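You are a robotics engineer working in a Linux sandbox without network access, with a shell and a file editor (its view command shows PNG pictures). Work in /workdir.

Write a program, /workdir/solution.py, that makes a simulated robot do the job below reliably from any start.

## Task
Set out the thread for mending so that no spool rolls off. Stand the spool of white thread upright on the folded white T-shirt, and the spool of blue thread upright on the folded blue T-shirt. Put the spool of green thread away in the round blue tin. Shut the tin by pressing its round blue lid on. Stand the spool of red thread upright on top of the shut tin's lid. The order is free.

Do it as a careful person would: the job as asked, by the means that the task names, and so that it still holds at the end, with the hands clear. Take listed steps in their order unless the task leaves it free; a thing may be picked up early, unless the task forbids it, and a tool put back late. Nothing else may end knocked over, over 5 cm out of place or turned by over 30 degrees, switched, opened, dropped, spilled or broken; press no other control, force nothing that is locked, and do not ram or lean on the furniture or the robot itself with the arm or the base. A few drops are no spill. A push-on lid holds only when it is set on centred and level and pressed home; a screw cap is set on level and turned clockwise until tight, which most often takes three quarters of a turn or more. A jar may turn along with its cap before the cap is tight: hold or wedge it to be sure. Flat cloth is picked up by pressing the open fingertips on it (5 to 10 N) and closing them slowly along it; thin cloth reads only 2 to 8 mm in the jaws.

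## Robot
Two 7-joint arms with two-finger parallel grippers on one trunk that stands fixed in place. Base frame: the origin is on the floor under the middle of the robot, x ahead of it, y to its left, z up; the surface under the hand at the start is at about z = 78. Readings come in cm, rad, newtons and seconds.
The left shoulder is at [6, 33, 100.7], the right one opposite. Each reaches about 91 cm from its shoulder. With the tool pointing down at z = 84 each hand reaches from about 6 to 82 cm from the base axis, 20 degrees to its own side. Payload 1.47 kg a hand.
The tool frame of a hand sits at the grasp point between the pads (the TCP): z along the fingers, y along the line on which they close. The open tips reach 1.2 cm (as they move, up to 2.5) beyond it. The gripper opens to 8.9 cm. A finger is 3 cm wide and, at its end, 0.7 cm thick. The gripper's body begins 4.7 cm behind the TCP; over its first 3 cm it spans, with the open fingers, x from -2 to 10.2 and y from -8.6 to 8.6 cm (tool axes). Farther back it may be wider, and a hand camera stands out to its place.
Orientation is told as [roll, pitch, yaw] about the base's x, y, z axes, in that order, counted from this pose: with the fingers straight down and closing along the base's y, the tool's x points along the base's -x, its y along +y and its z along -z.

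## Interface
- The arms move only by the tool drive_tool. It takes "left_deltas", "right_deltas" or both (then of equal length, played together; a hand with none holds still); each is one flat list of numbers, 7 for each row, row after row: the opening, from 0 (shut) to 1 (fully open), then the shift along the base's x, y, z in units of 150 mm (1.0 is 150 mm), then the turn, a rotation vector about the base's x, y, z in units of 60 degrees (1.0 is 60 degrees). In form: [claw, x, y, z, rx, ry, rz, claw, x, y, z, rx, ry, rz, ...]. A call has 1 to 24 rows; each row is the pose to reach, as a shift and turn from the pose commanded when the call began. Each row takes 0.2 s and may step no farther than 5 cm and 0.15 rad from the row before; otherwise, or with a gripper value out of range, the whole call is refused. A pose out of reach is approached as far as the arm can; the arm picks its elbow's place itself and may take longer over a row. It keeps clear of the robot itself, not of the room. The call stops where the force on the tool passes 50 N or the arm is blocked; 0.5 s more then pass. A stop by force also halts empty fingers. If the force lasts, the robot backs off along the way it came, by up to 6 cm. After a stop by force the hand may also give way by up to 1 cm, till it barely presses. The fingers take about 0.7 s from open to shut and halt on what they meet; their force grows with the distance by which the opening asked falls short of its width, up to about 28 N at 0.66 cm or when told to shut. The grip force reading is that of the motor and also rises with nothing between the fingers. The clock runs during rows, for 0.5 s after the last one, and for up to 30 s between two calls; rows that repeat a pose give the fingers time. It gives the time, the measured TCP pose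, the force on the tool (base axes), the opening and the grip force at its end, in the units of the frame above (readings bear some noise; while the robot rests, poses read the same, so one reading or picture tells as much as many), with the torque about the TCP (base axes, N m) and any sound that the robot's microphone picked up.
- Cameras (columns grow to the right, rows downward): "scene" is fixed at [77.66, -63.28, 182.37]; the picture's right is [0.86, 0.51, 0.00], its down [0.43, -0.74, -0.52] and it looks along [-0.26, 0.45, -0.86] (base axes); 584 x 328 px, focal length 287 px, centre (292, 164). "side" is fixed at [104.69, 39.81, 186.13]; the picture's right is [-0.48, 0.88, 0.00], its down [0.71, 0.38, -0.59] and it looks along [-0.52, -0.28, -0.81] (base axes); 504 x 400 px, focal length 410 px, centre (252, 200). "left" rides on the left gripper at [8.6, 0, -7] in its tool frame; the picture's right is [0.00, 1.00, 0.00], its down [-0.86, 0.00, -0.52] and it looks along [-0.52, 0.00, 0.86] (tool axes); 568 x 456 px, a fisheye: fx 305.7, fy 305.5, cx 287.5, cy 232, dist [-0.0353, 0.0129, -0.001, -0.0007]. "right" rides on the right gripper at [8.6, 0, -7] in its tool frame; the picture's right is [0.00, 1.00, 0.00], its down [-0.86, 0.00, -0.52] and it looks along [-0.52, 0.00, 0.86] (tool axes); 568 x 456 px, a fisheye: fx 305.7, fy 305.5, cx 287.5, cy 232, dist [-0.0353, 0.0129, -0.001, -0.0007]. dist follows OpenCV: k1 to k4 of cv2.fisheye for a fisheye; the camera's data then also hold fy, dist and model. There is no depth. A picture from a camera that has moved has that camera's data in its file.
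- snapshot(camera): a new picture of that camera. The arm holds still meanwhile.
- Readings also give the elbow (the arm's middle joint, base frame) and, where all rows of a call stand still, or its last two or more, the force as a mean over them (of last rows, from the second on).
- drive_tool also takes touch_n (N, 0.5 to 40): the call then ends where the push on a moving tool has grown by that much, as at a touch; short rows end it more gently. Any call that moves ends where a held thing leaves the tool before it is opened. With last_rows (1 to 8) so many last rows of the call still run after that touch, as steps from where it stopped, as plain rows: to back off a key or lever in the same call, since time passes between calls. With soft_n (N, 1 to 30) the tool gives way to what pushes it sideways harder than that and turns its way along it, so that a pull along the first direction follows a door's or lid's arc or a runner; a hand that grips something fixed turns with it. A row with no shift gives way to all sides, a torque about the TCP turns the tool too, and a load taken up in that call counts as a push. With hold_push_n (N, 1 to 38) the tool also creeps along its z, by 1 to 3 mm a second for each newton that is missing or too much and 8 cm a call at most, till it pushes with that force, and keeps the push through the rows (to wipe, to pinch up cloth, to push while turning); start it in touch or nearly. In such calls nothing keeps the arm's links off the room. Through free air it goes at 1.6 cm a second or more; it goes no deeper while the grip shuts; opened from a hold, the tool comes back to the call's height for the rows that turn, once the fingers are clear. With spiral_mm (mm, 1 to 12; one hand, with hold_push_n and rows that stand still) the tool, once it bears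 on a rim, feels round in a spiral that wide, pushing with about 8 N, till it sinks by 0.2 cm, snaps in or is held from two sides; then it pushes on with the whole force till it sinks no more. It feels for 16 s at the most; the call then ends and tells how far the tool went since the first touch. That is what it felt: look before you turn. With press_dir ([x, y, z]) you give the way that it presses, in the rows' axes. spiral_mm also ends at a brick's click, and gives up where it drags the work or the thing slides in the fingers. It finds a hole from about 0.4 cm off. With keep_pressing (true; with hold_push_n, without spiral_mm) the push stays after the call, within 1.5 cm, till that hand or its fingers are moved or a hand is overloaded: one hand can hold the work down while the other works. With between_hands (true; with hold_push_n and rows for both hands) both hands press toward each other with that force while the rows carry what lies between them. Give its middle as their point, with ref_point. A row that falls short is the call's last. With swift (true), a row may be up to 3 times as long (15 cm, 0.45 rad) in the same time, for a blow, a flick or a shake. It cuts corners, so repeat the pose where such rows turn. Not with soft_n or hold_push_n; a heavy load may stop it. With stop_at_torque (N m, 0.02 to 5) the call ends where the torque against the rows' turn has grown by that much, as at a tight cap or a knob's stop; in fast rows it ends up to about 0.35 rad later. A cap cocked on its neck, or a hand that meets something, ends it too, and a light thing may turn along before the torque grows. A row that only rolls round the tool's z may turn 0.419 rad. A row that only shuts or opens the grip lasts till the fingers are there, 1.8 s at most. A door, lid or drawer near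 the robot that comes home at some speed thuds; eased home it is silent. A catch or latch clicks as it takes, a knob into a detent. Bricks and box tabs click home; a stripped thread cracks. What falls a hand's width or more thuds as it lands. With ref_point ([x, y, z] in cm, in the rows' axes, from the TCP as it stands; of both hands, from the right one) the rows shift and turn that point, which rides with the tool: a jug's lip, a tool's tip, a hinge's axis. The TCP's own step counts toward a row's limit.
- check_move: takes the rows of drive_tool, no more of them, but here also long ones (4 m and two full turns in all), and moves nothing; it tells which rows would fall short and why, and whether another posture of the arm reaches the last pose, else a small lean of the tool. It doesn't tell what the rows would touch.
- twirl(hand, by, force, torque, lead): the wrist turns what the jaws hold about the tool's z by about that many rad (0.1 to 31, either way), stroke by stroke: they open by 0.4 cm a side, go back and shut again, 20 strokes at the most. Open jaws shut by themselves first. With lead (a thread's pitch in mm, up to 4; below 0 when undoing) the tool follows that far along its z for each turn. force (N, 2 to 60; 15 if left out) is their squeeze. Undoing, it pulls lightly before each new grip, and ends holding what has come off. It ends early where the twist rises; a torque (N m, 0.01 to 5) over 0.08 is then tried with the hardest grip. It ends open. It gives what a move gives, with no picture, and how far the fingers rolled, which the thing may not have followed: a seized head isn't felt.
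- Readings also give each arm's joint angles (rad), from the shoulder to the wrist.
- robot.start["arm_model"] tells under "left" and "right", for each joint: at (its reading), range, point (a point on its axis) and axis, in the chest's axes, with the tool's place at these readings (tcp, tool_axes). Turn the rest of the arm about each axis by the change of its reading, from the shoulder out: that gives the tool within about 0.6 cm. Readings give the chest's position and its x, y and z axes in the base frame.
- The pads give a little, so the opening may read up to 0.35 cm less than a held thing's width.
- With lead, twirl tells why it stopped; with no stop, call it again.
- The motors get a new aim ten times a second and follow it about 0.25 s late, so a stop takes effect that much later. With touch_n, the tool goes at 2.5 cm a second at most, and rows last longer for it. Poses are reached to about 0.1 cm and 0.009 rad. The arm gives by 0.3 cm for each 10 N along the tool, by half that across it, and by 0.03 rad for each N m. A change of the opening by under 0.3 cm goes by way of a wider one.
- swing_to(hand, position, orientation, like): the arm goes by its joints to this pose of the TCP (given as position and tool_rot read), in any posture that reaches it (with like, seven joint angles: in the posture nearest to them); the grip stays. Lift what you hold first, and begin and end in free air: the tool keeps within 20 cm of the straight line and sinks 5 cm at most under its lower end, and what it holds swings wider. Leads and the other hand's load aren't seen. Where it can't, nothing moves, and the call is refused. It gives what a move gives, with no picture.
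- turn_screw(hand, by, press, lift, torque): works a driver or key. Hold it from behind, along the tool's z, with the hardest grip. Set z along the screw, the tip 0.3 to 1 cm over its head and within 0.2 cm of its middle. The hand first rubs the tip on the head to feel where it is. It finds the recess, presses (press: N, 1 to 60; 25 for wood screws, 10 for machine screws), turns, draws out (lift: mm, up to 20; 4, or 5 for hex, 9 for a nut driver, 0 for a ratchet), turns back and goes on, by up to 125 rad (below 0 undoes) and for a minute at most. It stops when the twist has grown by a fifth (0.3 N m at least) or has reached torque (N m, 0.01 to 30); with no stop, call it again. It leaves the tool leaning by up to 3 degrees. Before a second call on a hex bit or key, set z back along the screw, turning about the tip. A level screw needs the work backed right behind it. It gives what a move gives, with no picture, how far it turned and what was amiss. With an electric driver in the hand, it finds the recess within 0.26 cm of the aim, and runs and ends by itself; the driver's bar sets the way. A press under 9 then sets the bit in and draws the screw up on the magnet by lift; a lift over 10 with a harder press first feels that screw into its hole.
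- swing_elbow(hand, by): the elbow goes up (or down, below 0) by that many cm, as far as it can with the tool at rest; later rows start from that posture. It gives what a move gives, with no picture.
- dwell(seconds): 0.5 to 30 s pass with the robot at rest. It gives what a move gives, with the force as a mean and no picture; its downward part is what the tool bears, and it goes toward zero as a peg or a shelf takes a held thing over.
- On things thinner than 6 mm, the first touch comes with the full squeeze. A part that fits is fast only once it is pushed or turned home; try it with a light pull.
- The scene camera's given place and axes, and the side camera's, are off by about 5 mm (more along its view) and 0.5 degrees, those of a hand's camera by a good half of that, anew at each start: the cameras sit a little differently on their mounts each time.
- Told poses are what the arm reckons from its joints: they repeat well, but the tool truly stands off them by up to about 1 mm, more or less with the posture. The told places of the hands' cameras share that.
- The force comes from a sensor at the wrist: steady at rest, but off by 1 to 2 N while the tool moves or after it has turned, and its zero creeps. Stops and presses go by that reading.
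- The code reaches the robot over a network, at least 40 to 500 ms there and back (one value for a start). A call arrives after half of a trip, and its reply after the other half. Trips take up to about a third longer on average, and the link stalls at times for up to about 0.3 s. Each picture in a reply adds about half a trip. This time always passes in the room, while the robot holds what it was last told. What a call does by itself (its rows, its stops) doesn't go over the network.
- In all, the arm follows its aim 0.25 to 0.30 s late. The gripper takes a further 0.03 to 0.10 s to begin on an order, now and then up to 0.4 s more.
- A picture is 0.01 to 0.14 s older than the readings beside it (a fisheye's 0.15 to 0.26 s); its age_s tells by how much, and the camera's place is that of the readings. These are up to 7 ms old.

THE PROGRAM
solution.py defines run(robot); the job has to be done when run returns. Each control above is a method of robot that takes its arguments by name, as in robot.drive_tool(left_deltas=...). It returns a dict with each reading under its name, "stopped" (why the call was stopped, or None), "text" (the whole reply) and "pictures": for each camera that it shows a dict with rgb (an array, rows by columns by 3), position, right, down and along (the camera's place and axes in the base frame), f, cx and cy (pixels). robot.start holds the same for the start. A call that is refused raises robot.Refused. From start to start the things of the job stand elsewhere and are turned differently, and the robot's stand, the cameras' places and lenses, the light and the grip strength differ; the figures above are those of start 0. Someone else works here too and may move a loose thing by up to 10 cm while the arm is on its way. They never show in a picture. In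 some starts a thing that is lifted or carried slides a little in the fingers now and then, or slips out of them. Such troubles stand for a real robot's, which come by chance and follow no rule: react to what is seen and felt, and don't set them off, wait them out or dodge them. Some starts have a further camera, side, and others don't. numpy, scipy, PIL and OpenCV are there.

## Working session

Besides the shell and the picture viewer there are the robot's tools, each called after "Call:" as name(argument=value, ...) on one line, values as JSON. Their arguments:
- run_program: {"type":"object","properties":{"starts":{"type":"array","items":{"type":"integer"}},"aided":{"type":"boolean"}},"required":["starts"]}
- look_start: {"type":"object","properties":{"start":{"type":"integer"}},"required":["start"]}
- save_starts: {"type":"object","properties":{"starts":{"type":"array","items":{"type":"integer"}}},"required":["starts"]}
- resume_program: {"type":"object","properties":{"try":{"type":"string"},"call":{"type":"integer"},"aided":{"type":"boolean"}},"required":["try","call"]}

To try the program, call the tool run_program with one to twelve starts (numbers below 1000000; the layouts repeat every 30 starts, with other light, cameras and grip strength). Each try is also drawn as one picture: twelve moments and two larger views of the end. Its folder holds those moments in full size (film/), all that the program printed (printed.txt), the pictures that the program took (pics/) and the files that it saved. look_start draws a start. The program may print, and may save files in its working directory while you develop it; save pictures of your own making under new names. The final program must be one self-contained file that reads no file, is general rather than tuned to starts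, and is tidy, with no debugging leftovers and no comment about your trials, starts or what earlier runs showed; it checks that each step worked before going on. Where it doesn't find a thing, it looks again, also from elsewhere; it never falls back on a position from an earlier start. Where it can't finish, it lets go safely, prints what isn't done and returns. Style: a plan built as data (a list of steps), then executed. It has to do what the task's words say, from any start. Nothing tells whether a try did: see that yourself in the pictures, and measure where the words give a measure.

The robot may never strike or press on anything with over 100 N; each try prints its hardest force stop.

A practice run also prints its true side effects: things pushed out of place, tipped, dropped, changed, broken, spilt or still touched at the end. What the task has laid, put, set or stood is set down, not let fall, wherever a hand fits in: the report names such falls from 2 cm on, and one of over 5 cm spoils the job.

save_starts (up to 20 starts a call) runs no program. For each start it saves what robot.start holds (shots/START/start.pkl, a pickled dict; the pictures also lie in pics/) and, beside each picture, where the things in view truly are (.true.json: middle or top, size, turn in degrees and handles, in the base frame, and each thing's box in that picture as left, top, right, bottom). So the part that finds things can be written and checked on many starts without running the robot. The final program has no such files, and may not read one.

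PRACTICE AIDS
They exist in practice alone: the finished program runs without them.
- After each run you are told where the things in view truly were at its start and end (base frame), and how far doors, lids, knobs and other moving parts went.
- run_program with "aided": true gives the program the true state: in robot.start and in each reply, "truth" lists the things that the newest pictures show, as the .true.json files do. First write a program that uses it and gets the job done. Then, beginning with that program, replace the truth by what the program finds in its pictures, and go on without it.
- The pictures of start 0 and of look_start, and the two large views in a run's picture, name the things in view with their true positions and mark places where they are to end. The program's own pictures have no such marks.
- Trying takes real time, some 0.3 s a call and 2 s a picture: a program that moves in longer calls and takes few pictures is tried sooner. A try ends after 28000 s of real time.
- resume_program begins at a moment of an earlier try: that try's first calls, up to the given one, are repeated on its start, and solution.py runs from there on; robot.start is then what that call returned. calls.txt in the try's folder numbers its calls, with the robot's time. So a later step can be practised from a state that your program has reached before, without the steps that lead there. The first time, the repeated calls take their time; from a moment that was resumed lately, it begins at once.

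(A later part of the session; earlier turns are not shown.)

View /workdir/v/m_right0.png

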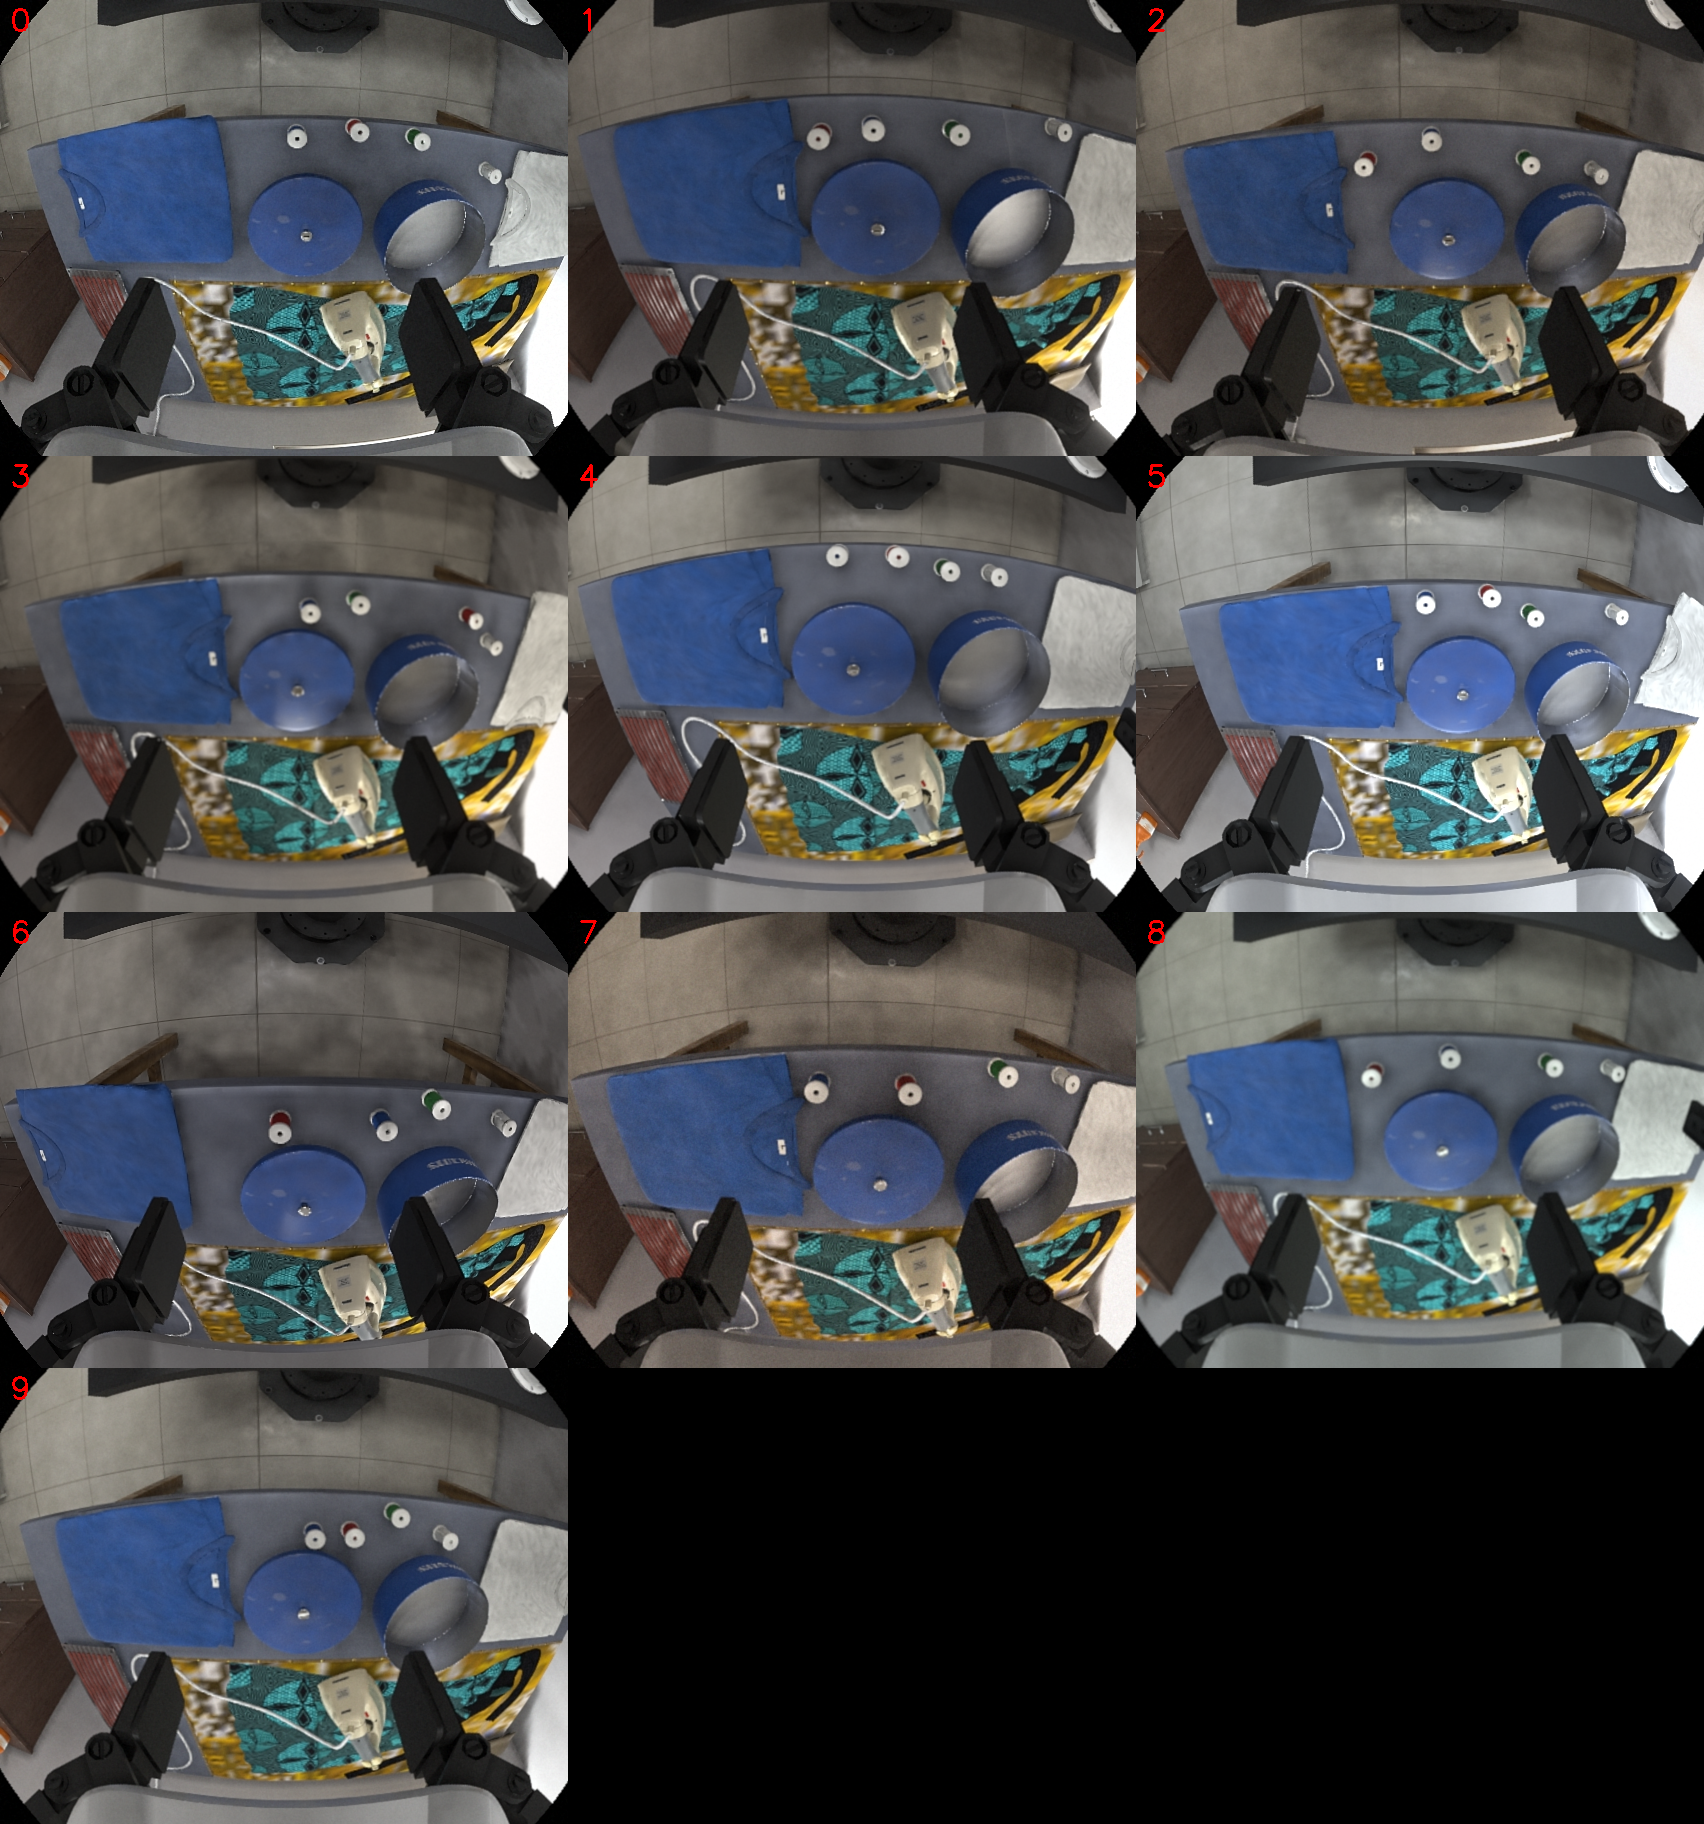

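```bash
cd /workdir; python3 -c "
import pickle,numpy as np,cv2
st=pickle.load(open('shots/0/start.pkl','rb'))
a=st['pictures']['right']['rgb'][100:310,230:520,::-1]
b=st['pictures']['side']['rgb'][150:360,100:390,::-1]
cv2.imwrite('v/z.png',cv2.resize(np.hstack([a,b]),None,fx=3,fy=3,interpolation=cv2.INTER_CUBIC))
"
```

```text
(no output)
```

View /workdir/v/z.png

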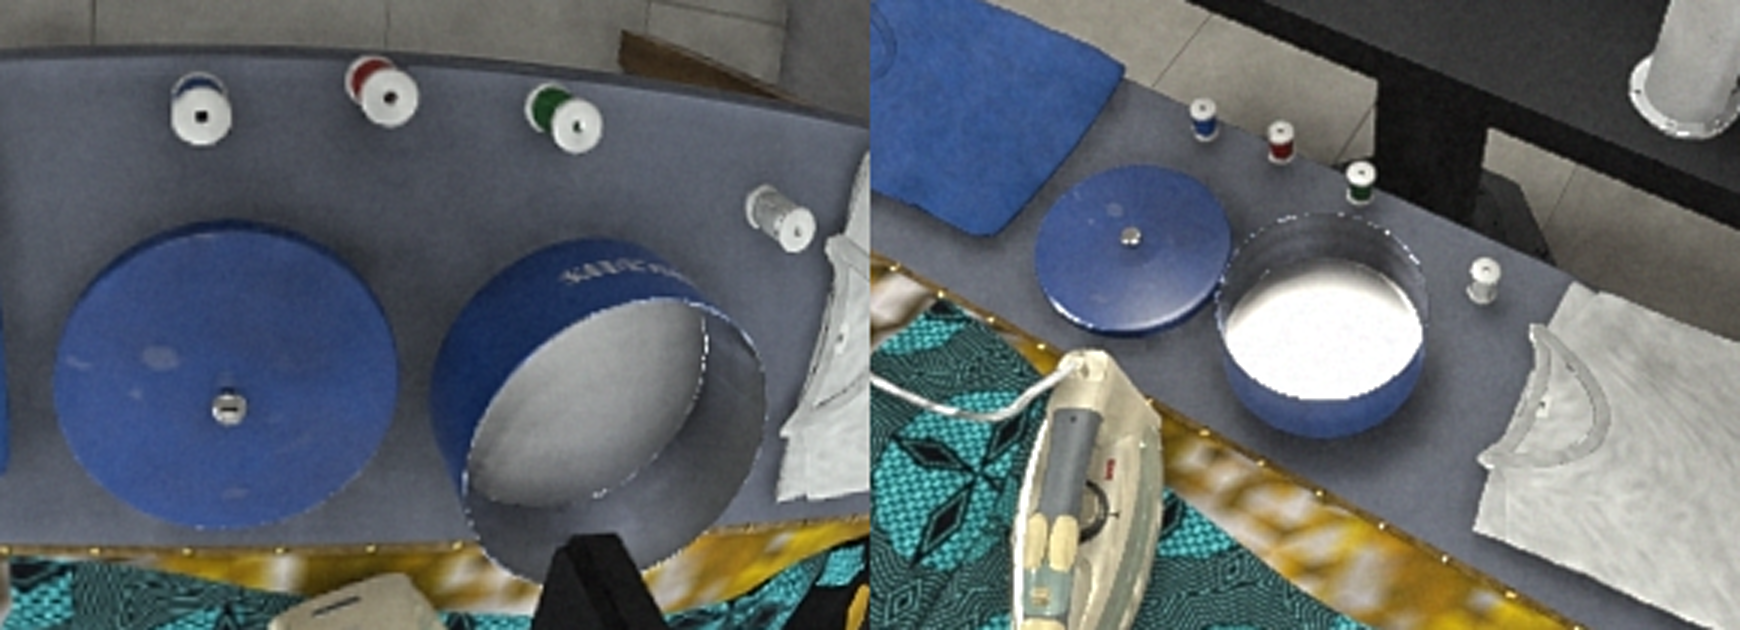

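```bash
cd /workdir; cat > base.py <<'E'
import numpy as np, cv2
from scipy.spatial.transform import Rotation as Rot
DOWN=np.diag([-1.,1.,-1.])
def ori(yaw=0,pitch=0,roll=0): return Rot.from_euler('xyz',[roll,pitch,yaw]).as_matrix()@DOWN
class B:
    def __init__(s,robot):
        s.r=robot; s.st=dict(robot.start); s.grip={h:min(1,s.st[h+'_width']/8.88) for h in('left','right')}
    def up(s,rep):
        s.st.update(rep); return rep
    def pose(s,h):
        return np.array(s.st[h+'_position'],float), Rot.from_euler('xyz',s.st[h+'_tool_rot']).as_matrix()@DOWN
    def go(s,h,p=None,R=None,g=None,step=4.0,hold=1,verbose=False,**kw):
        p0,R0=s.pose(h)
        p=p0 if p is None else np.array(p,float); R=R0 if R is None else R
        if g is not None: s.grip[h]=g
        d=p-p0; rv=Rot.from_matrix(R@R0.T).as_rotvec()
        n=max(1,int(np.ceil(max(np.linalg.norm(d)/step,np.linalg.norm(rv)/0.13))))
        if n+hold>24:
            s.go(h,p0+d/2,Rot.from_rotvec(rv/2).as_matrix()@R0,step=step,hold=0,**kw); return s.go(h,p,R,step=step,hold=hold,**kw)
        rows=[]
        for k in list(range(1,n+1))+[n]*hold:
            rows+=[s.grip[h],*(d*k/n/15),*(rv*k/n/(np.pi/3))]
        rep=s.up(s.r.drive_tool(**{h+'_deltas':[float(x) for x in rows]},**kw))
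        s.show(h,rep,p)
        if verbose: print(rep['text'])
        return rep
    def show(s,h,rep,p=None):
        print(h,'t',rep['clock'],'aim',None if p is None else np.round(p,2),'at',rep[h+'_position'],rep[h+'_tool_rot'],'F',rep[h+'_ft_force'],'T',rep[h+'_ft_torque'],'w',rep[h+'_width'],rep[h+'_gripper_force'],'stop',rep['stopped'],list(rep.get('pictures',{})))
    def snap(s,c):
        rep=s.up(s.r.snapshot(camera=c)); return rep
E
cat base.py > solution.py; cat >> solution.py <<'E'
def run(robot):
    b=B(robot)
    T=robot.start['truth']; print(T)
    T=T['things'] if isinstance(T,dict) else T
    lid=[t for t in T if t['name']=='lid'][0]['centre']
    tin=[t for t in T if t['name']=='sewing tin'][0]['centre']
    b.go('left',[35,40,112],ori())
    b.go('right',[lid[0],lid[1],100],ori(),verbose=True)
    print(b.snap('right')['text'])
    b.go('right',[lid[0],lid[1],88],ori()); b.snap('right')
    b.go('right',[lid[0],lid[1],88],ori(),g=0.3,hold=4); b.snap('right')
    b.go('right',[lid[0],lid[1],88],ori(),g=1,hold=4)
    b.go('right',[lid[0]-4,lid[1],86.5],ori(pitch=-0.5)); b.snap('right')
    b.go('right',[lid[0],lid[1],100],ori())
    b.go('right',[tin[0],tin[1],100],ori()); b.snap('right')
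    b.go('right',[tin[0]+4,tin[1],106],ori()); b.snap('right')
    b.go('right',[40,0,100],ori()); b.snap('right')
    b.go('right',[38.1,-2.4,90],ori()); b.snap('right')
    b.go('right',[40,-30,105],ori()); b.snap('right')
    b.go('left',[45,25,105],ori()); b.snap('left')
E
```

```text
(no output)
```

Call:
run_program(starts=[0], aided=true)

```text
start 0: the program ran to its end; ended at 29 s after 23 calls; force stops 0; side effects: none; picture: runs/002_start0/film.png
truly, at the start (base frame, cm): thread spool middle [43.3, 23.7, 80.1], turned -167.0 degrees; folded t-shirt middle [51.1, 48.1, 79.0], turned -176.0 degrees; thread spool middle [39.3, -11.3, 80.1], turned -57.0 degrees; folded t-shirt middle [49.6, -39.3, 79.0], turned -178.0 degrees; thread spool middle [38.8, 7.6, 80.1], turned 83.0 degrees; sewing tin middle [56.0, 12.5, 82.2], turned -90.0 degrees; thread spool middle [38.1, -2.4, 80.1], turned 10.0 degrees; lid middle [56.0, -9.5, 79.7], turned -90.0 degrees
truly, at the end (base frame, cm): thread spool middle [43.3, 23.7, 80.1], turned -167.0 degrees; folded t-shirt middle [51.1, 48.1, 79.0], turned -176.0 degrees; thread spool middle [39.3, -11.3, 80.1], turned -57.0 degrees; folded t-shirt middle [49.6, -39.3, 79.0], turned -178.0 degrees; thread spool middle [38.8, 7.6, 80.1], turned 83.0 degrees; sewing tin middle [56.0, 12.5, 82.2], turned -90.0 degrees; thread spool middle [38.1, -2.4, 80.1], turned 10.0 degrees; lid middle [56.0, -9.5, 79.7], turned -90.0 degrees; dress's turned-over shoulder flap middle [74.0, 45.7, 78.5], its own corners [[71.6, 47.9, 78.5], [72.6, 43.0, 78.4], [76.3, 43.2, 78.2], [74.8, 48.9, 78.2]], 100% lying open
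truly, parts that move: iron's heat dial turns from 0 (shut) to 270 (open) degrees: 0 at the start, 0 to 0 on the way, 0 at the end; iron's spray button slides from 0 (shut) to 3 (open) mm: -0 at the start, -0 to -0 on the way, -0 at the end; iron's steam burst button slides from 0 (shut) to 3 (open) mm: -0 at the start, -0 to -0 on the way, -0 at the end; iron's steam slider slides from 0 (shut) to 8 (open) mm: 0 at the start, 0 to 0 on the way, 0 at the end; iron's filler flap turns from 0 (shut) to 100 (open) degrees: -0 at the start, -0 to -0 on the way, -0 at the end
ight t 4.5 aim [ 56.   -9.5 100. ] at [55.95, -9.58, 99.98] [0.0, 0.0, -0.002] F [0.0, 0.0, -0.1] T [0.0, -0.01, 0.0] w 8.88 0.0 stop None []
clock: 4.5
left_position: [35.01, 40.0, 111.96]
left_tool_rot: [0.002, 0.0, -0.002]
left_ft_force: [-0.1, 0.2, 0.1]
left_ft_torque: [-0.04, -0.01, 0.0]
left_width: 8.88
left_gripper_force: 0.0
left_joint angles: [1.216, -1.056, -0.695, 2.065, -0.641, 1.936, -2.574]
left_elbow: [0.99, 56.19, 118.71]
right_position: [55.95, -9.58, 99.98]
right_tool_rot: [0.0, 0.0, -0.002]
right_ft_force: [0.0, 0.0, -0.1]
right_ft_torque: [0.0, -0.01, 0.0]
right_width: 8.88
right_gripper_force: 0.0
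right_joint angles: [0.813, 0.283, -0.436, 1.618, 0.124, 1.269, -2.786]
right_elbow: [16.41, -25.3, 127.5]
right joints allow a turn about the tool's z of: [6.283, -0.175]
chest position: [0.02, 0.0, 100.7]
chest axes: [[1.0, 0.0, 0.0], [0.0, 1.0, 0.0], [0.0, 0.0, 1.0]]
taken
right t 6.4 aim [56.  -9.5 88. ] at [56.07, -9.49, 88.03] [0.0, 0.0, -0.002] F [0.0, 0.0, -0.1] T [0.01, 0.0, 0.0] w 8.88 0.0 stop None []
right t 8.5 aim [56.  -9.5 88. ] at [56.04, -9.5, 88.02] [0.0, 0.0, -0.002] F [-0.3, 0.1, -0.3] T [-0.01, -0.05, 0.0] w 2.64 0.0 stop None []
right t 10.7 aim [56.  -9.5 88. ] at [55.95, -9.4, 87.98] [0.0, 0.0, 0.007] F [0.2, -0.2, 0.0] T [0.03, 0.03, 0.0] w 8.83 0.0 stop None []
right t 12.5 aim [52.  -9.5 86.5] at [51.97, -9.59, 86.51] [0.0, -0.501, -0.004] F [0.0, 0.4, 0.2] T [-0.08, 0.05, -0.04] w 8.83 0.1 stop None []
right t 14.8 aim [ 56.   -9.5 100. ] at [55.98, -9.48, 99.96] [0.001, 0.004, 0.002] F [0.2, 0.1, 0.2] T [-0.02, 0.03, 0.0] w 8.83 0.1 stop None []
right t 17.0 aim [ 56.   12.5 100. ] at [56.01, 12.51, 100.02] [0.004, -0.003, 0.002] F [0.2, 0.0, -0.5] T [0.0, 0.03, -0.01] w 8.83 0.0 stop None []
right t 18.4 aim [ 60.   12.5 106. ] at [56.28, 12.52, 100.36] [0.004, -0.003, 0.002] F [-0.3, 0.1, -0.3] T [-0.02, -0.05, 0.0] w 8.83 0.0 stop None []
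right t 21.2 aim [ 40.   0. 100.] at [39.96, -0.03, 99.99] [-0.002, -0.003, 0.002] F [0.1, 0.1, -0.3] T [-0.02, 0.01, 0.0] w 8.83 0.1 stop None []
right t 23.1 aim [38.1 -2.4 90. ] at [38.14, -2.39, 90.04] [0.0, 0.005, -0.009] F [0.5, 0.1, 0.3] T [-0.02, 0.07, 0.0] w 8.83 0.1 stop None []
right t 26.0 aim [ 40. -30. 105.] at [39.93, -30.03, 105.01] [0.0, -0.002, 0.003] F [-0.1, -0.2, -0.4] T [0.04, -0.01, 0.0] w 8.83 0.0 stop None []
left t 28.4 aim [ 45.  25. 105.] at [44.99, 25.01, 105.07] [0.003, 0.0, -0.003] F [0.0, 0.2, -0.1] T [-0.05, 0.01, 0.0] w 8.88 0.1 stop None []
```

```bash
cd /workdir; ls runs/002_start0 runs/002_start0/pics; cat runs/002_start0/calls.txt | cut -c1-200| head -30; cat > mont.py <<'E'
import sys,cv2,numpy as np,os
out=sys.argv[1]; cols=int(sys.argv[2]); sc=float(sys.argv[3]); fs=sys.argv[4:]
ims=[]
for f in fs:
    im=cv2.imread(f); c=np.zeros((456,584,3),np.uint8)
    if im.shape[0]>456 or im.shape[1]>584:
        k=min(456/im.shape[0],584/im.shape[1]); im=cv2.resize(im,None,fx=k,fy=k,interpolation=cv2.INTER_AREA)
    c[:im.shape[0],:im.shape[1]]=im[:456,:584]
    c=cv2.resize(c,None,fx=sc,fy=sc,interpolation=cv2.INTER_AREA if sc<1 else cv2.INTER_CUBIC)
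    p=f.split('/')
    cv2.putText(c,(p[1][:14]+' ' if len(p)>2 else '')+os.path.basename(f)[:-4],(5,14),0,0.45,(0,255,255),1); ims.append(c)
while len(ims)%cols: ims.append(ims[0]*0)
cv2.imwrite(out,np.vstack([np.hstack(ims[i:i+cols]) for i in range(0,len(ims),cols)]))
E
python3 mont.py v/a.png 3 1 $(ls runs/002_start0/pics/*.png | grep -v 000_)
```

```text
runs/002_start0:
calls.txt
film
film.png
pics
printed.txt
solution.py

runs/002_start0/pics:
000_left.json
000_left.png
000_right.json
000_right.png
000_scene.json
000_scene.png
000_side.json
000_side.png
003_right.json
003_right.png
006_right.json
006_right.png
008_right.json
008_right.png
012_right.json
012_right.png
015_right.json
015_right.png
018_right.json
018_right.png
020_right.json
020_right.png
022_right.json
022_right.png
025_right.json
025_right.png
027_left.json
027_left.png
1 1.9 s drive_tool
2 4.5 s drive_tool
3 4.7 s snapshot
4 6.4 s drive_tool
5 6.6 s snapshot
6 8.5 s drive_tool
7 8.8 s snapshot
8 10.7 s drive_tool
9 12.5 s drive_tool
10 12.8 s snapshot
11 14.8 s drive_tool
12 17.0 s drive_tool
13 17.2 s snapshot
14 18.4 s drive_tool
15 18.7 s snapshot
16 21.2 s drive_tool
17 21.4 s snapshot
18 23.1 s drive_tool
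19 23.3 s snapshot
20 26.0 s drive_tool
21 26.3 s snapshot
22 28.4 s drive_tool
23 28.6 s snapshot
```

View /workdir/v/a.png

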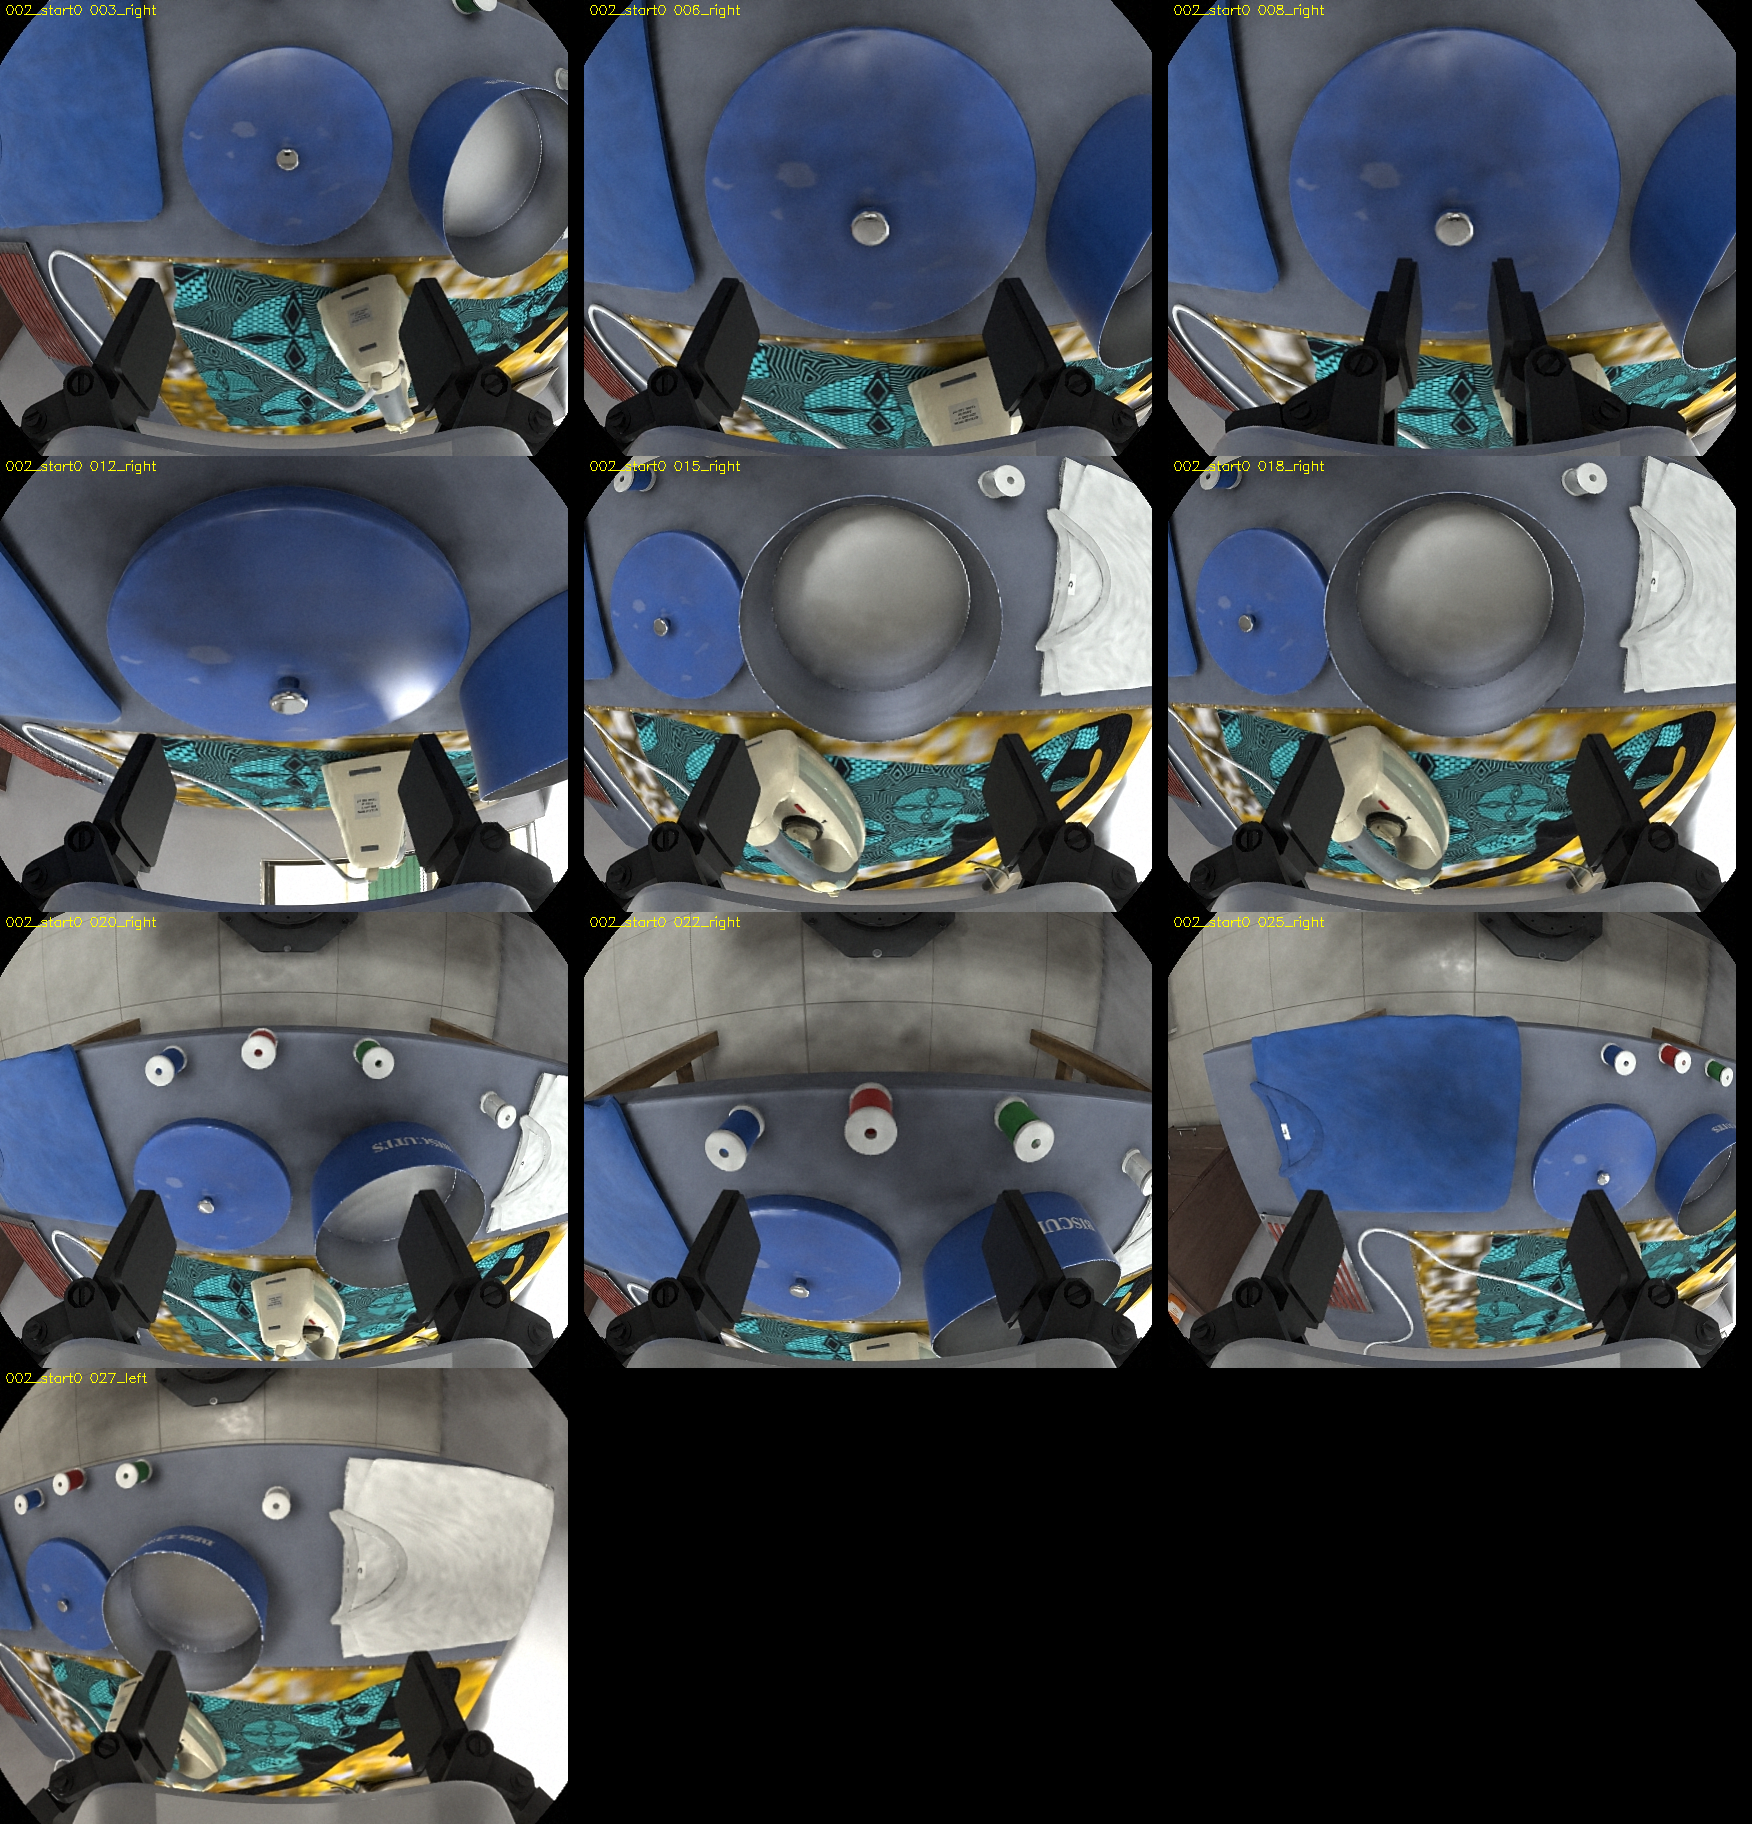

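```bash
cd /workdir; cat base.py > solution.py; cat >> solution.py <<'E'
def tr(rep,name=None):
    T=rep.get('truth'); 
    if T is None: return
    T=T['things'] if isinstance(T,dict) else T
    for t in T:
        if name is None or t['name'] in name: print('    ',t['name'],t['centre'],t['tilt'],t['foot_top_z'])
def run(robot):
    b=B(robot)
    b.go('right',[35,-35,108],ori(-0.3))
    h='left'
    # table touch with shut fingers
    b.go(h,[40,16,90],ori(),g=0,hold=3)
    b.go(h,[40,16,82])
    b.go(h,[40,16,79],step=0.3,touch_n=3,verbose=True)
    b.go(h,[40,16,90])
    b.go(h,[38.8,7.6,90],g=0.55,hold=2); b.snap(h)
    b.go(h,[38.8,7.6,82.3]); b.snap(h)
    b.go(h,g=0,hold=2)
    b.go(h,[38.8,7.6,95]); tr(b.snap(h))
    b.go(h,[56,12.5,95])
    b.go(h,[56,12.5,84])
    b.go(h,[56,12.5,81.5],step=0.25,touch_n=2); tr(b.snap(h))
    b.go(h,g=0.5,hold=2)
    b.go(h,[56,12.5,95]); tr(b.snap(h))
    b.go(h,[56,-9.5,95],ori(-0.3))
    b.go(h,[56,-9.5,84],g=0.4)
    b.go(h,[56,-9.5,81],step=0.25,touch_n=3); b.snap(h)
    p,_=b.pose(h)
    b.go(h,p+[0,0,0.35])
    b.go(h,g=0,hold=2); tr(b.snap(h))
    b.go(h,[56,-9.5,93]); tr(b.snap(h),['lid'])
    b.go(h,[56,12.5,93]); tr(b.snap(h),['lid'])
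    b.go(h,[56,12.5,88],step=0.25,touch_n=4,verbose=True); tr(b.snap(h),['lid'])
    for f in (10,20,30,38):
        rep=b.up(robot.drive_tool(left_deltas=[0.,0,0,0,0,0,0]*8,hold_push_n=f)); b.show(h,rep); print([l for l in rep['text'].split('\n') if not l.startswith(('left_','right_','chest'))]); tr(b.snap(h),['lid'])
    b.go(h,g=0.5,hold=2)
    b.go(h,[56,12.5,98]); tr(b.snap(h))
    tr(b.snap('side'))
E
```

```text
(no output)
```

Call:
run_program(starts=[0], aided=true)

```text
start 0: the program crashed; ended at 25 s after 16 calls; force stops 0; side effects: thread spool is still touched; picture: runs/003_start0/film.png
truly, at the start (base frame, cm): thread spool middle [43.3, 23.7, 80.1], turned -167.0 degrees; folded t-shirt middle [51.1, 48.1, 79.0], turned -176.0 degrees; thread spool middle [39.3, -11.3, 80.1], turned -57.0 degrees; folded t-shirt middle [49.6, -39.3, 79.0], turned -178.0 degrees; thread spool middle [38.8, 7.6, 80.1], turned 83.0 degrees; sewing tin middle [56.0, 12.5, 82.2], turned -90.0 degrees; thread spool middle [38.1, -2.4, 80.1], turned 10.0 degrees; lid middle [56.0, -9.5, 79.7], turned -90.0 degrees
truly, at the end (base frame, cm): thread spool middle [43.3, 23.7, 80.1], turned -167.0 degrees; folded t-shirt middle [51.1, 48.1, 79.0], turned -176.0 degrees; thread spool middle [39.3, -11.3, 80.1], turned -57.0 degrees; folded t-shirt middle [49.6, -39.3, 79.0], turned -178.0 degrees; thread spool middle [58.8, 11.0, 79.9], turned 173.0 degrees; sewing tin middle [56.0, 12.5, 82.2], turned -90.0 degrees; thread spool middle [38.1, -2.4, 80.1], turned 10.0 degrees; lid middle [56.0, -9.5, 79.7], turned -90.0 degrees; steam iron middle [85.0, 4.6, 85.1], turned 26.0 degrees; iron's heat dial middle [82.7, 3.5, 85.3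], turned to 0.0 degrees (shut 0.0, open 270.0); iron's steam burst button middle [86.8, 6.5, 91.7], slid to -0.0 (shut 0.0, open 0.3); iron's spray button middle [87.6, 4.7, 91.7], slid to -0.0 (shut 0.0, open 0.3); dress's near shoulder ruffle middle [81.1, 37.9, 78.7], its own corners [[73.4, 41.0, 78.4], [77.8, 36.4, 78.2], [86.8, 33.3, 78.2], [82.9, 40.5, 78.4]], 100% lying open; iron's steam slider middle [90.7, 7.3, 91.2], slid to 0.0 (shut 0.0, open 0.8); teal print dress middle [92.4, 18.6, 78.2], its own corners [[70.2, 54.4, 78.0], [69.5, -23.6, 78.0], [119.2, -23.4, 78.0], [99.5, 52.5, 78.0]], 100% lying open; iron's filler flap middle [93.5, 8.6, 88.0], turned to -0.0 degrees (shut 0.0, open 100.0)
truly, parts that move: iron's heat dial turns from 0 (shut) to 270 (open) degrees: 0 at the start, 0 to 0 on the way, 0 at the end; iron's steam burst button slides from 0 (shut) to 3 (open) mm: -0 at the start, -0 to -0 on the way, -0 at the end; iron's spray button slides from 0 (shut) to 3 (open) mm: -0 at the start, -0 to -0 on the way, -0 at the end; iron's steam slider slides from 0 (shut) to 8 (open) mm: 0 at the start, 0 to 0 on the way, 0 at the end; iron's filler flap turns from 0 (shut) to 100 (open) degrees: -0 at the start, -0 to -0 on the way, -0 at the end
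002, -0.002] F [0.0, -0.5, 2.1] T [-0.07, 0.0, -0.02] w 4.92 0.9 stop None []
left t 16.7 aim [38.85  7.63 82.39] at [38.94, 7.52, 82.84] [-0.012, -0.009, -0.002] F [-4.0, 3.0, 16.5] T [-0.19, -0.14, -0.03] w 2.71 27.7 stop None []
left t 18.5 aim [38.8  7.6 95. ] at [38.68, 7.74, 94.48] [-0.002, -0.002, -0.002] F [-0.1, -0.3, -0.3] T [0.02, 0.01, -0.01] w 0.65 26.9 stop None []
     thread spool [43.3, 23.7, 80.1] 0 [78.0, 82.3]
     folded t-shirt [51.1, 48.1, 79.0] 0 [78.0, 80.0]
     thread spool [39.3, -11.3, 80.1] 0 [78.0, 82.3]
     folded t-shirt [49.6, -39.3, 79.0] 0 [78.0, 80.0]
     thread spool [41.5, 6.3, 91.4] 86 [89.6, 93.1]
     sewing tin [56.0, 12.5, 82.2] 0 [78.0, 86.5]
     thread spool [38.1, -2.4, 80.1] 0 [78.0, 82.3]
     lid [56.0, -9.5, 79.7] 0 [78.0, 81.4]
left t 20.8 aim [56.  12.5 95. ] at [56.06, 12.5, 94.96] [0.0, 0.0, -0.002] F [0.1, 0.1, -0.2] T [-0.02, 0.02, 0.0] w 0.65 27.1 stop None []
left t 22.5 aim [56.  12.5 84. ] at [55.86, 12.47, 83.94] [0.0, 0.002, -0.002] F [0.1, 0.2, -0.3] T [-0.03, 0.03, 0.0] w 0.65 27.0 stop None []
left t 24.6 aim [56.  12.5 81.5] at [55.97, 12.48, 82.9] [0.0, 0.002, -0.002] F [-0.1, -0.2, -0.1] T [0.02, -0.01, -0.01] w 0.6 27.5 stop stopped in row 7 (left hand): the force on the tool changed by as much as was asked; the commanded pose now lies on the row's line, as far along as the tool got []
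     thread spool [43.3, 23.7, 80.1] 0 [78.0, 82.3]
     folded t-shirt [51.1, 48.1, 79.0] 0 [78.0, 80.0]
     thread spool [39.3, -11.3, 80.1] 0 [78.0, 82.3]
     folded t-shirt [49.6, -39.3, 79.0] 0 [78.0, 80.0]
     thread spool [58.7, 11.0, 79.9] 87 [78.2, 81.6]
     sewing tin [56.0, 12.5, 82.2] 0 [78.0, 86.5]
     thread spool [38.1, -2.4, 80.1] 0 [78.0, 82.3]
     lid [56.0, -9.5, 79.7] 0 [78.0, 81.4]
     steam iron [85.0, 4.6, 85.1] 0 [78.1, 92.0]
Traceback (most recent call last):
  File "solution.py", line 52, in run
    b.go(h,[56,12.5,81.5],step=0.25,touch_n=2); tr(b.snap(h))
                                                ~~^^^^^^^^^^^
  File "solution.py", line 36, in tr
    if name is None or t['name'] in name: print('    ',t['name'],t['centre'],t['tilt'],t['foot_top_z'])
                                                                             ~^^^^^^^^
KeyError: 'tilt'
```

```bash
cd /workdir; grep -E "^(left|right) t" runs/003_start0/printed.txt | cut -c1-220 | head -12; python3 mont.py v/a.png 2 1 $(ls runs/003_start0/pics/*.png | grep -v 000_)
```

```text
right t 2.3 aim [ 35. -35. 108.] at [34.96, -35.05, 107.99] [0.002, 0.0, -0.297] F [0.0, 0.2, -0.1] T [-0.01, 0.03, -0.01] w 8.88 0.0 stop None []
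left t 5.3 aim [40. 16. 90.] at [39.97, 16.02, 90.0] [-0.002, -0.002, -0.004] F [0.1, 0.2, -0.1] T [-0.04, 0.01, -0.01] w 0.0 21.7 stop None []
left t 7.0 aim [40. 16. 82.] at [40.06, 16.06, 82.01] [0.002, 0.003, -0.002] F [-0.1, 0.3, -0.2] T [-0.05, -0.02, -0.01] w 0.0 22.3 stop None []
left t 9.3 aim [40. 16. 79.] at [39.98, 15.95, 80.4] [0.0, 0.002, -0.002] F [-0.5, -0.2, 1.6] T [0.0, 0.02, 0.0] w 0.0 22.7 stop stopped in row 8 (left hand): the force on the tool changed by as much as was asked; the co
left t 10.9 aim [40. 16. 90.] at [40.02, 16.08, 90.03] [0.0, 0.002, -0.002] F [0.1, 0.0, -0.2] T [0.01, 0.03, 0.0] w 0.0 21.9 stop None []
left t 12.8 aim [38.8  7.6 90. ] at [38.81, 7.47, 89.99] [0.0, 0.003, 0.0] F [0.1, -0.1, 0.0] T [0.02, 0.02, 0.0] w 4.88 0.1 stop None []
left t 14.5 aim [38.8  7.6 82.3] at [38.85, 7.63, 82.39] [-0.003, -0.002, -0.002] F [0.0, -0.5, 2.1] T [-0.07, 0.0, -0.02] w 4.92 0.9 stop None []
left t 16.7 aim [38.85  7.63 82.39] at [38.94, 7.52, 82.84] [-0.012, -0.009, -0.002] F [-4.0, 3.0, 16.5] T [-0.19, -0.14, -0.03] w 2.71 27.7 stop None []
left t 18.5 aim [38.8  7.6 95. ] at [38.68, 7.74, 94.48] [-0.002, -0.002, -0.002] F [-0.1, -0.3, -0.3] T [0.02, 0.01, -0.01] w 0.65 26.9 stop None []
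left t 20.8 aim [56.  12.5 95. ] at [56.06, 12.5, 94.96] [0.0, 0.0, -0.002] F [0.1, 0.1, -0.2] T [-0.02, 0.02, 0.0] w 0.65 27.1 stop None []
left t 22.5 aim [56.  12.5 84. ] at [55.86, 12.47, 83.94] [0.0, 0.002, -0.002] F [0.1, 0.2, -0.3] T [-0.03, 0.03, 0.0] w 0.65 27.0 stop None []
left t 24.6 aim [56.  12.5 81.5] at [55.97, 12.48, 82.9] [0.0, 0.002, -0.002] F [-0.1, -0.2, -0.1] T [0.02, -0.01, -0.01] w 0.6 27.5 stop stopped in row 7 (left hand): the force on the tool changed by as much as was aske
```

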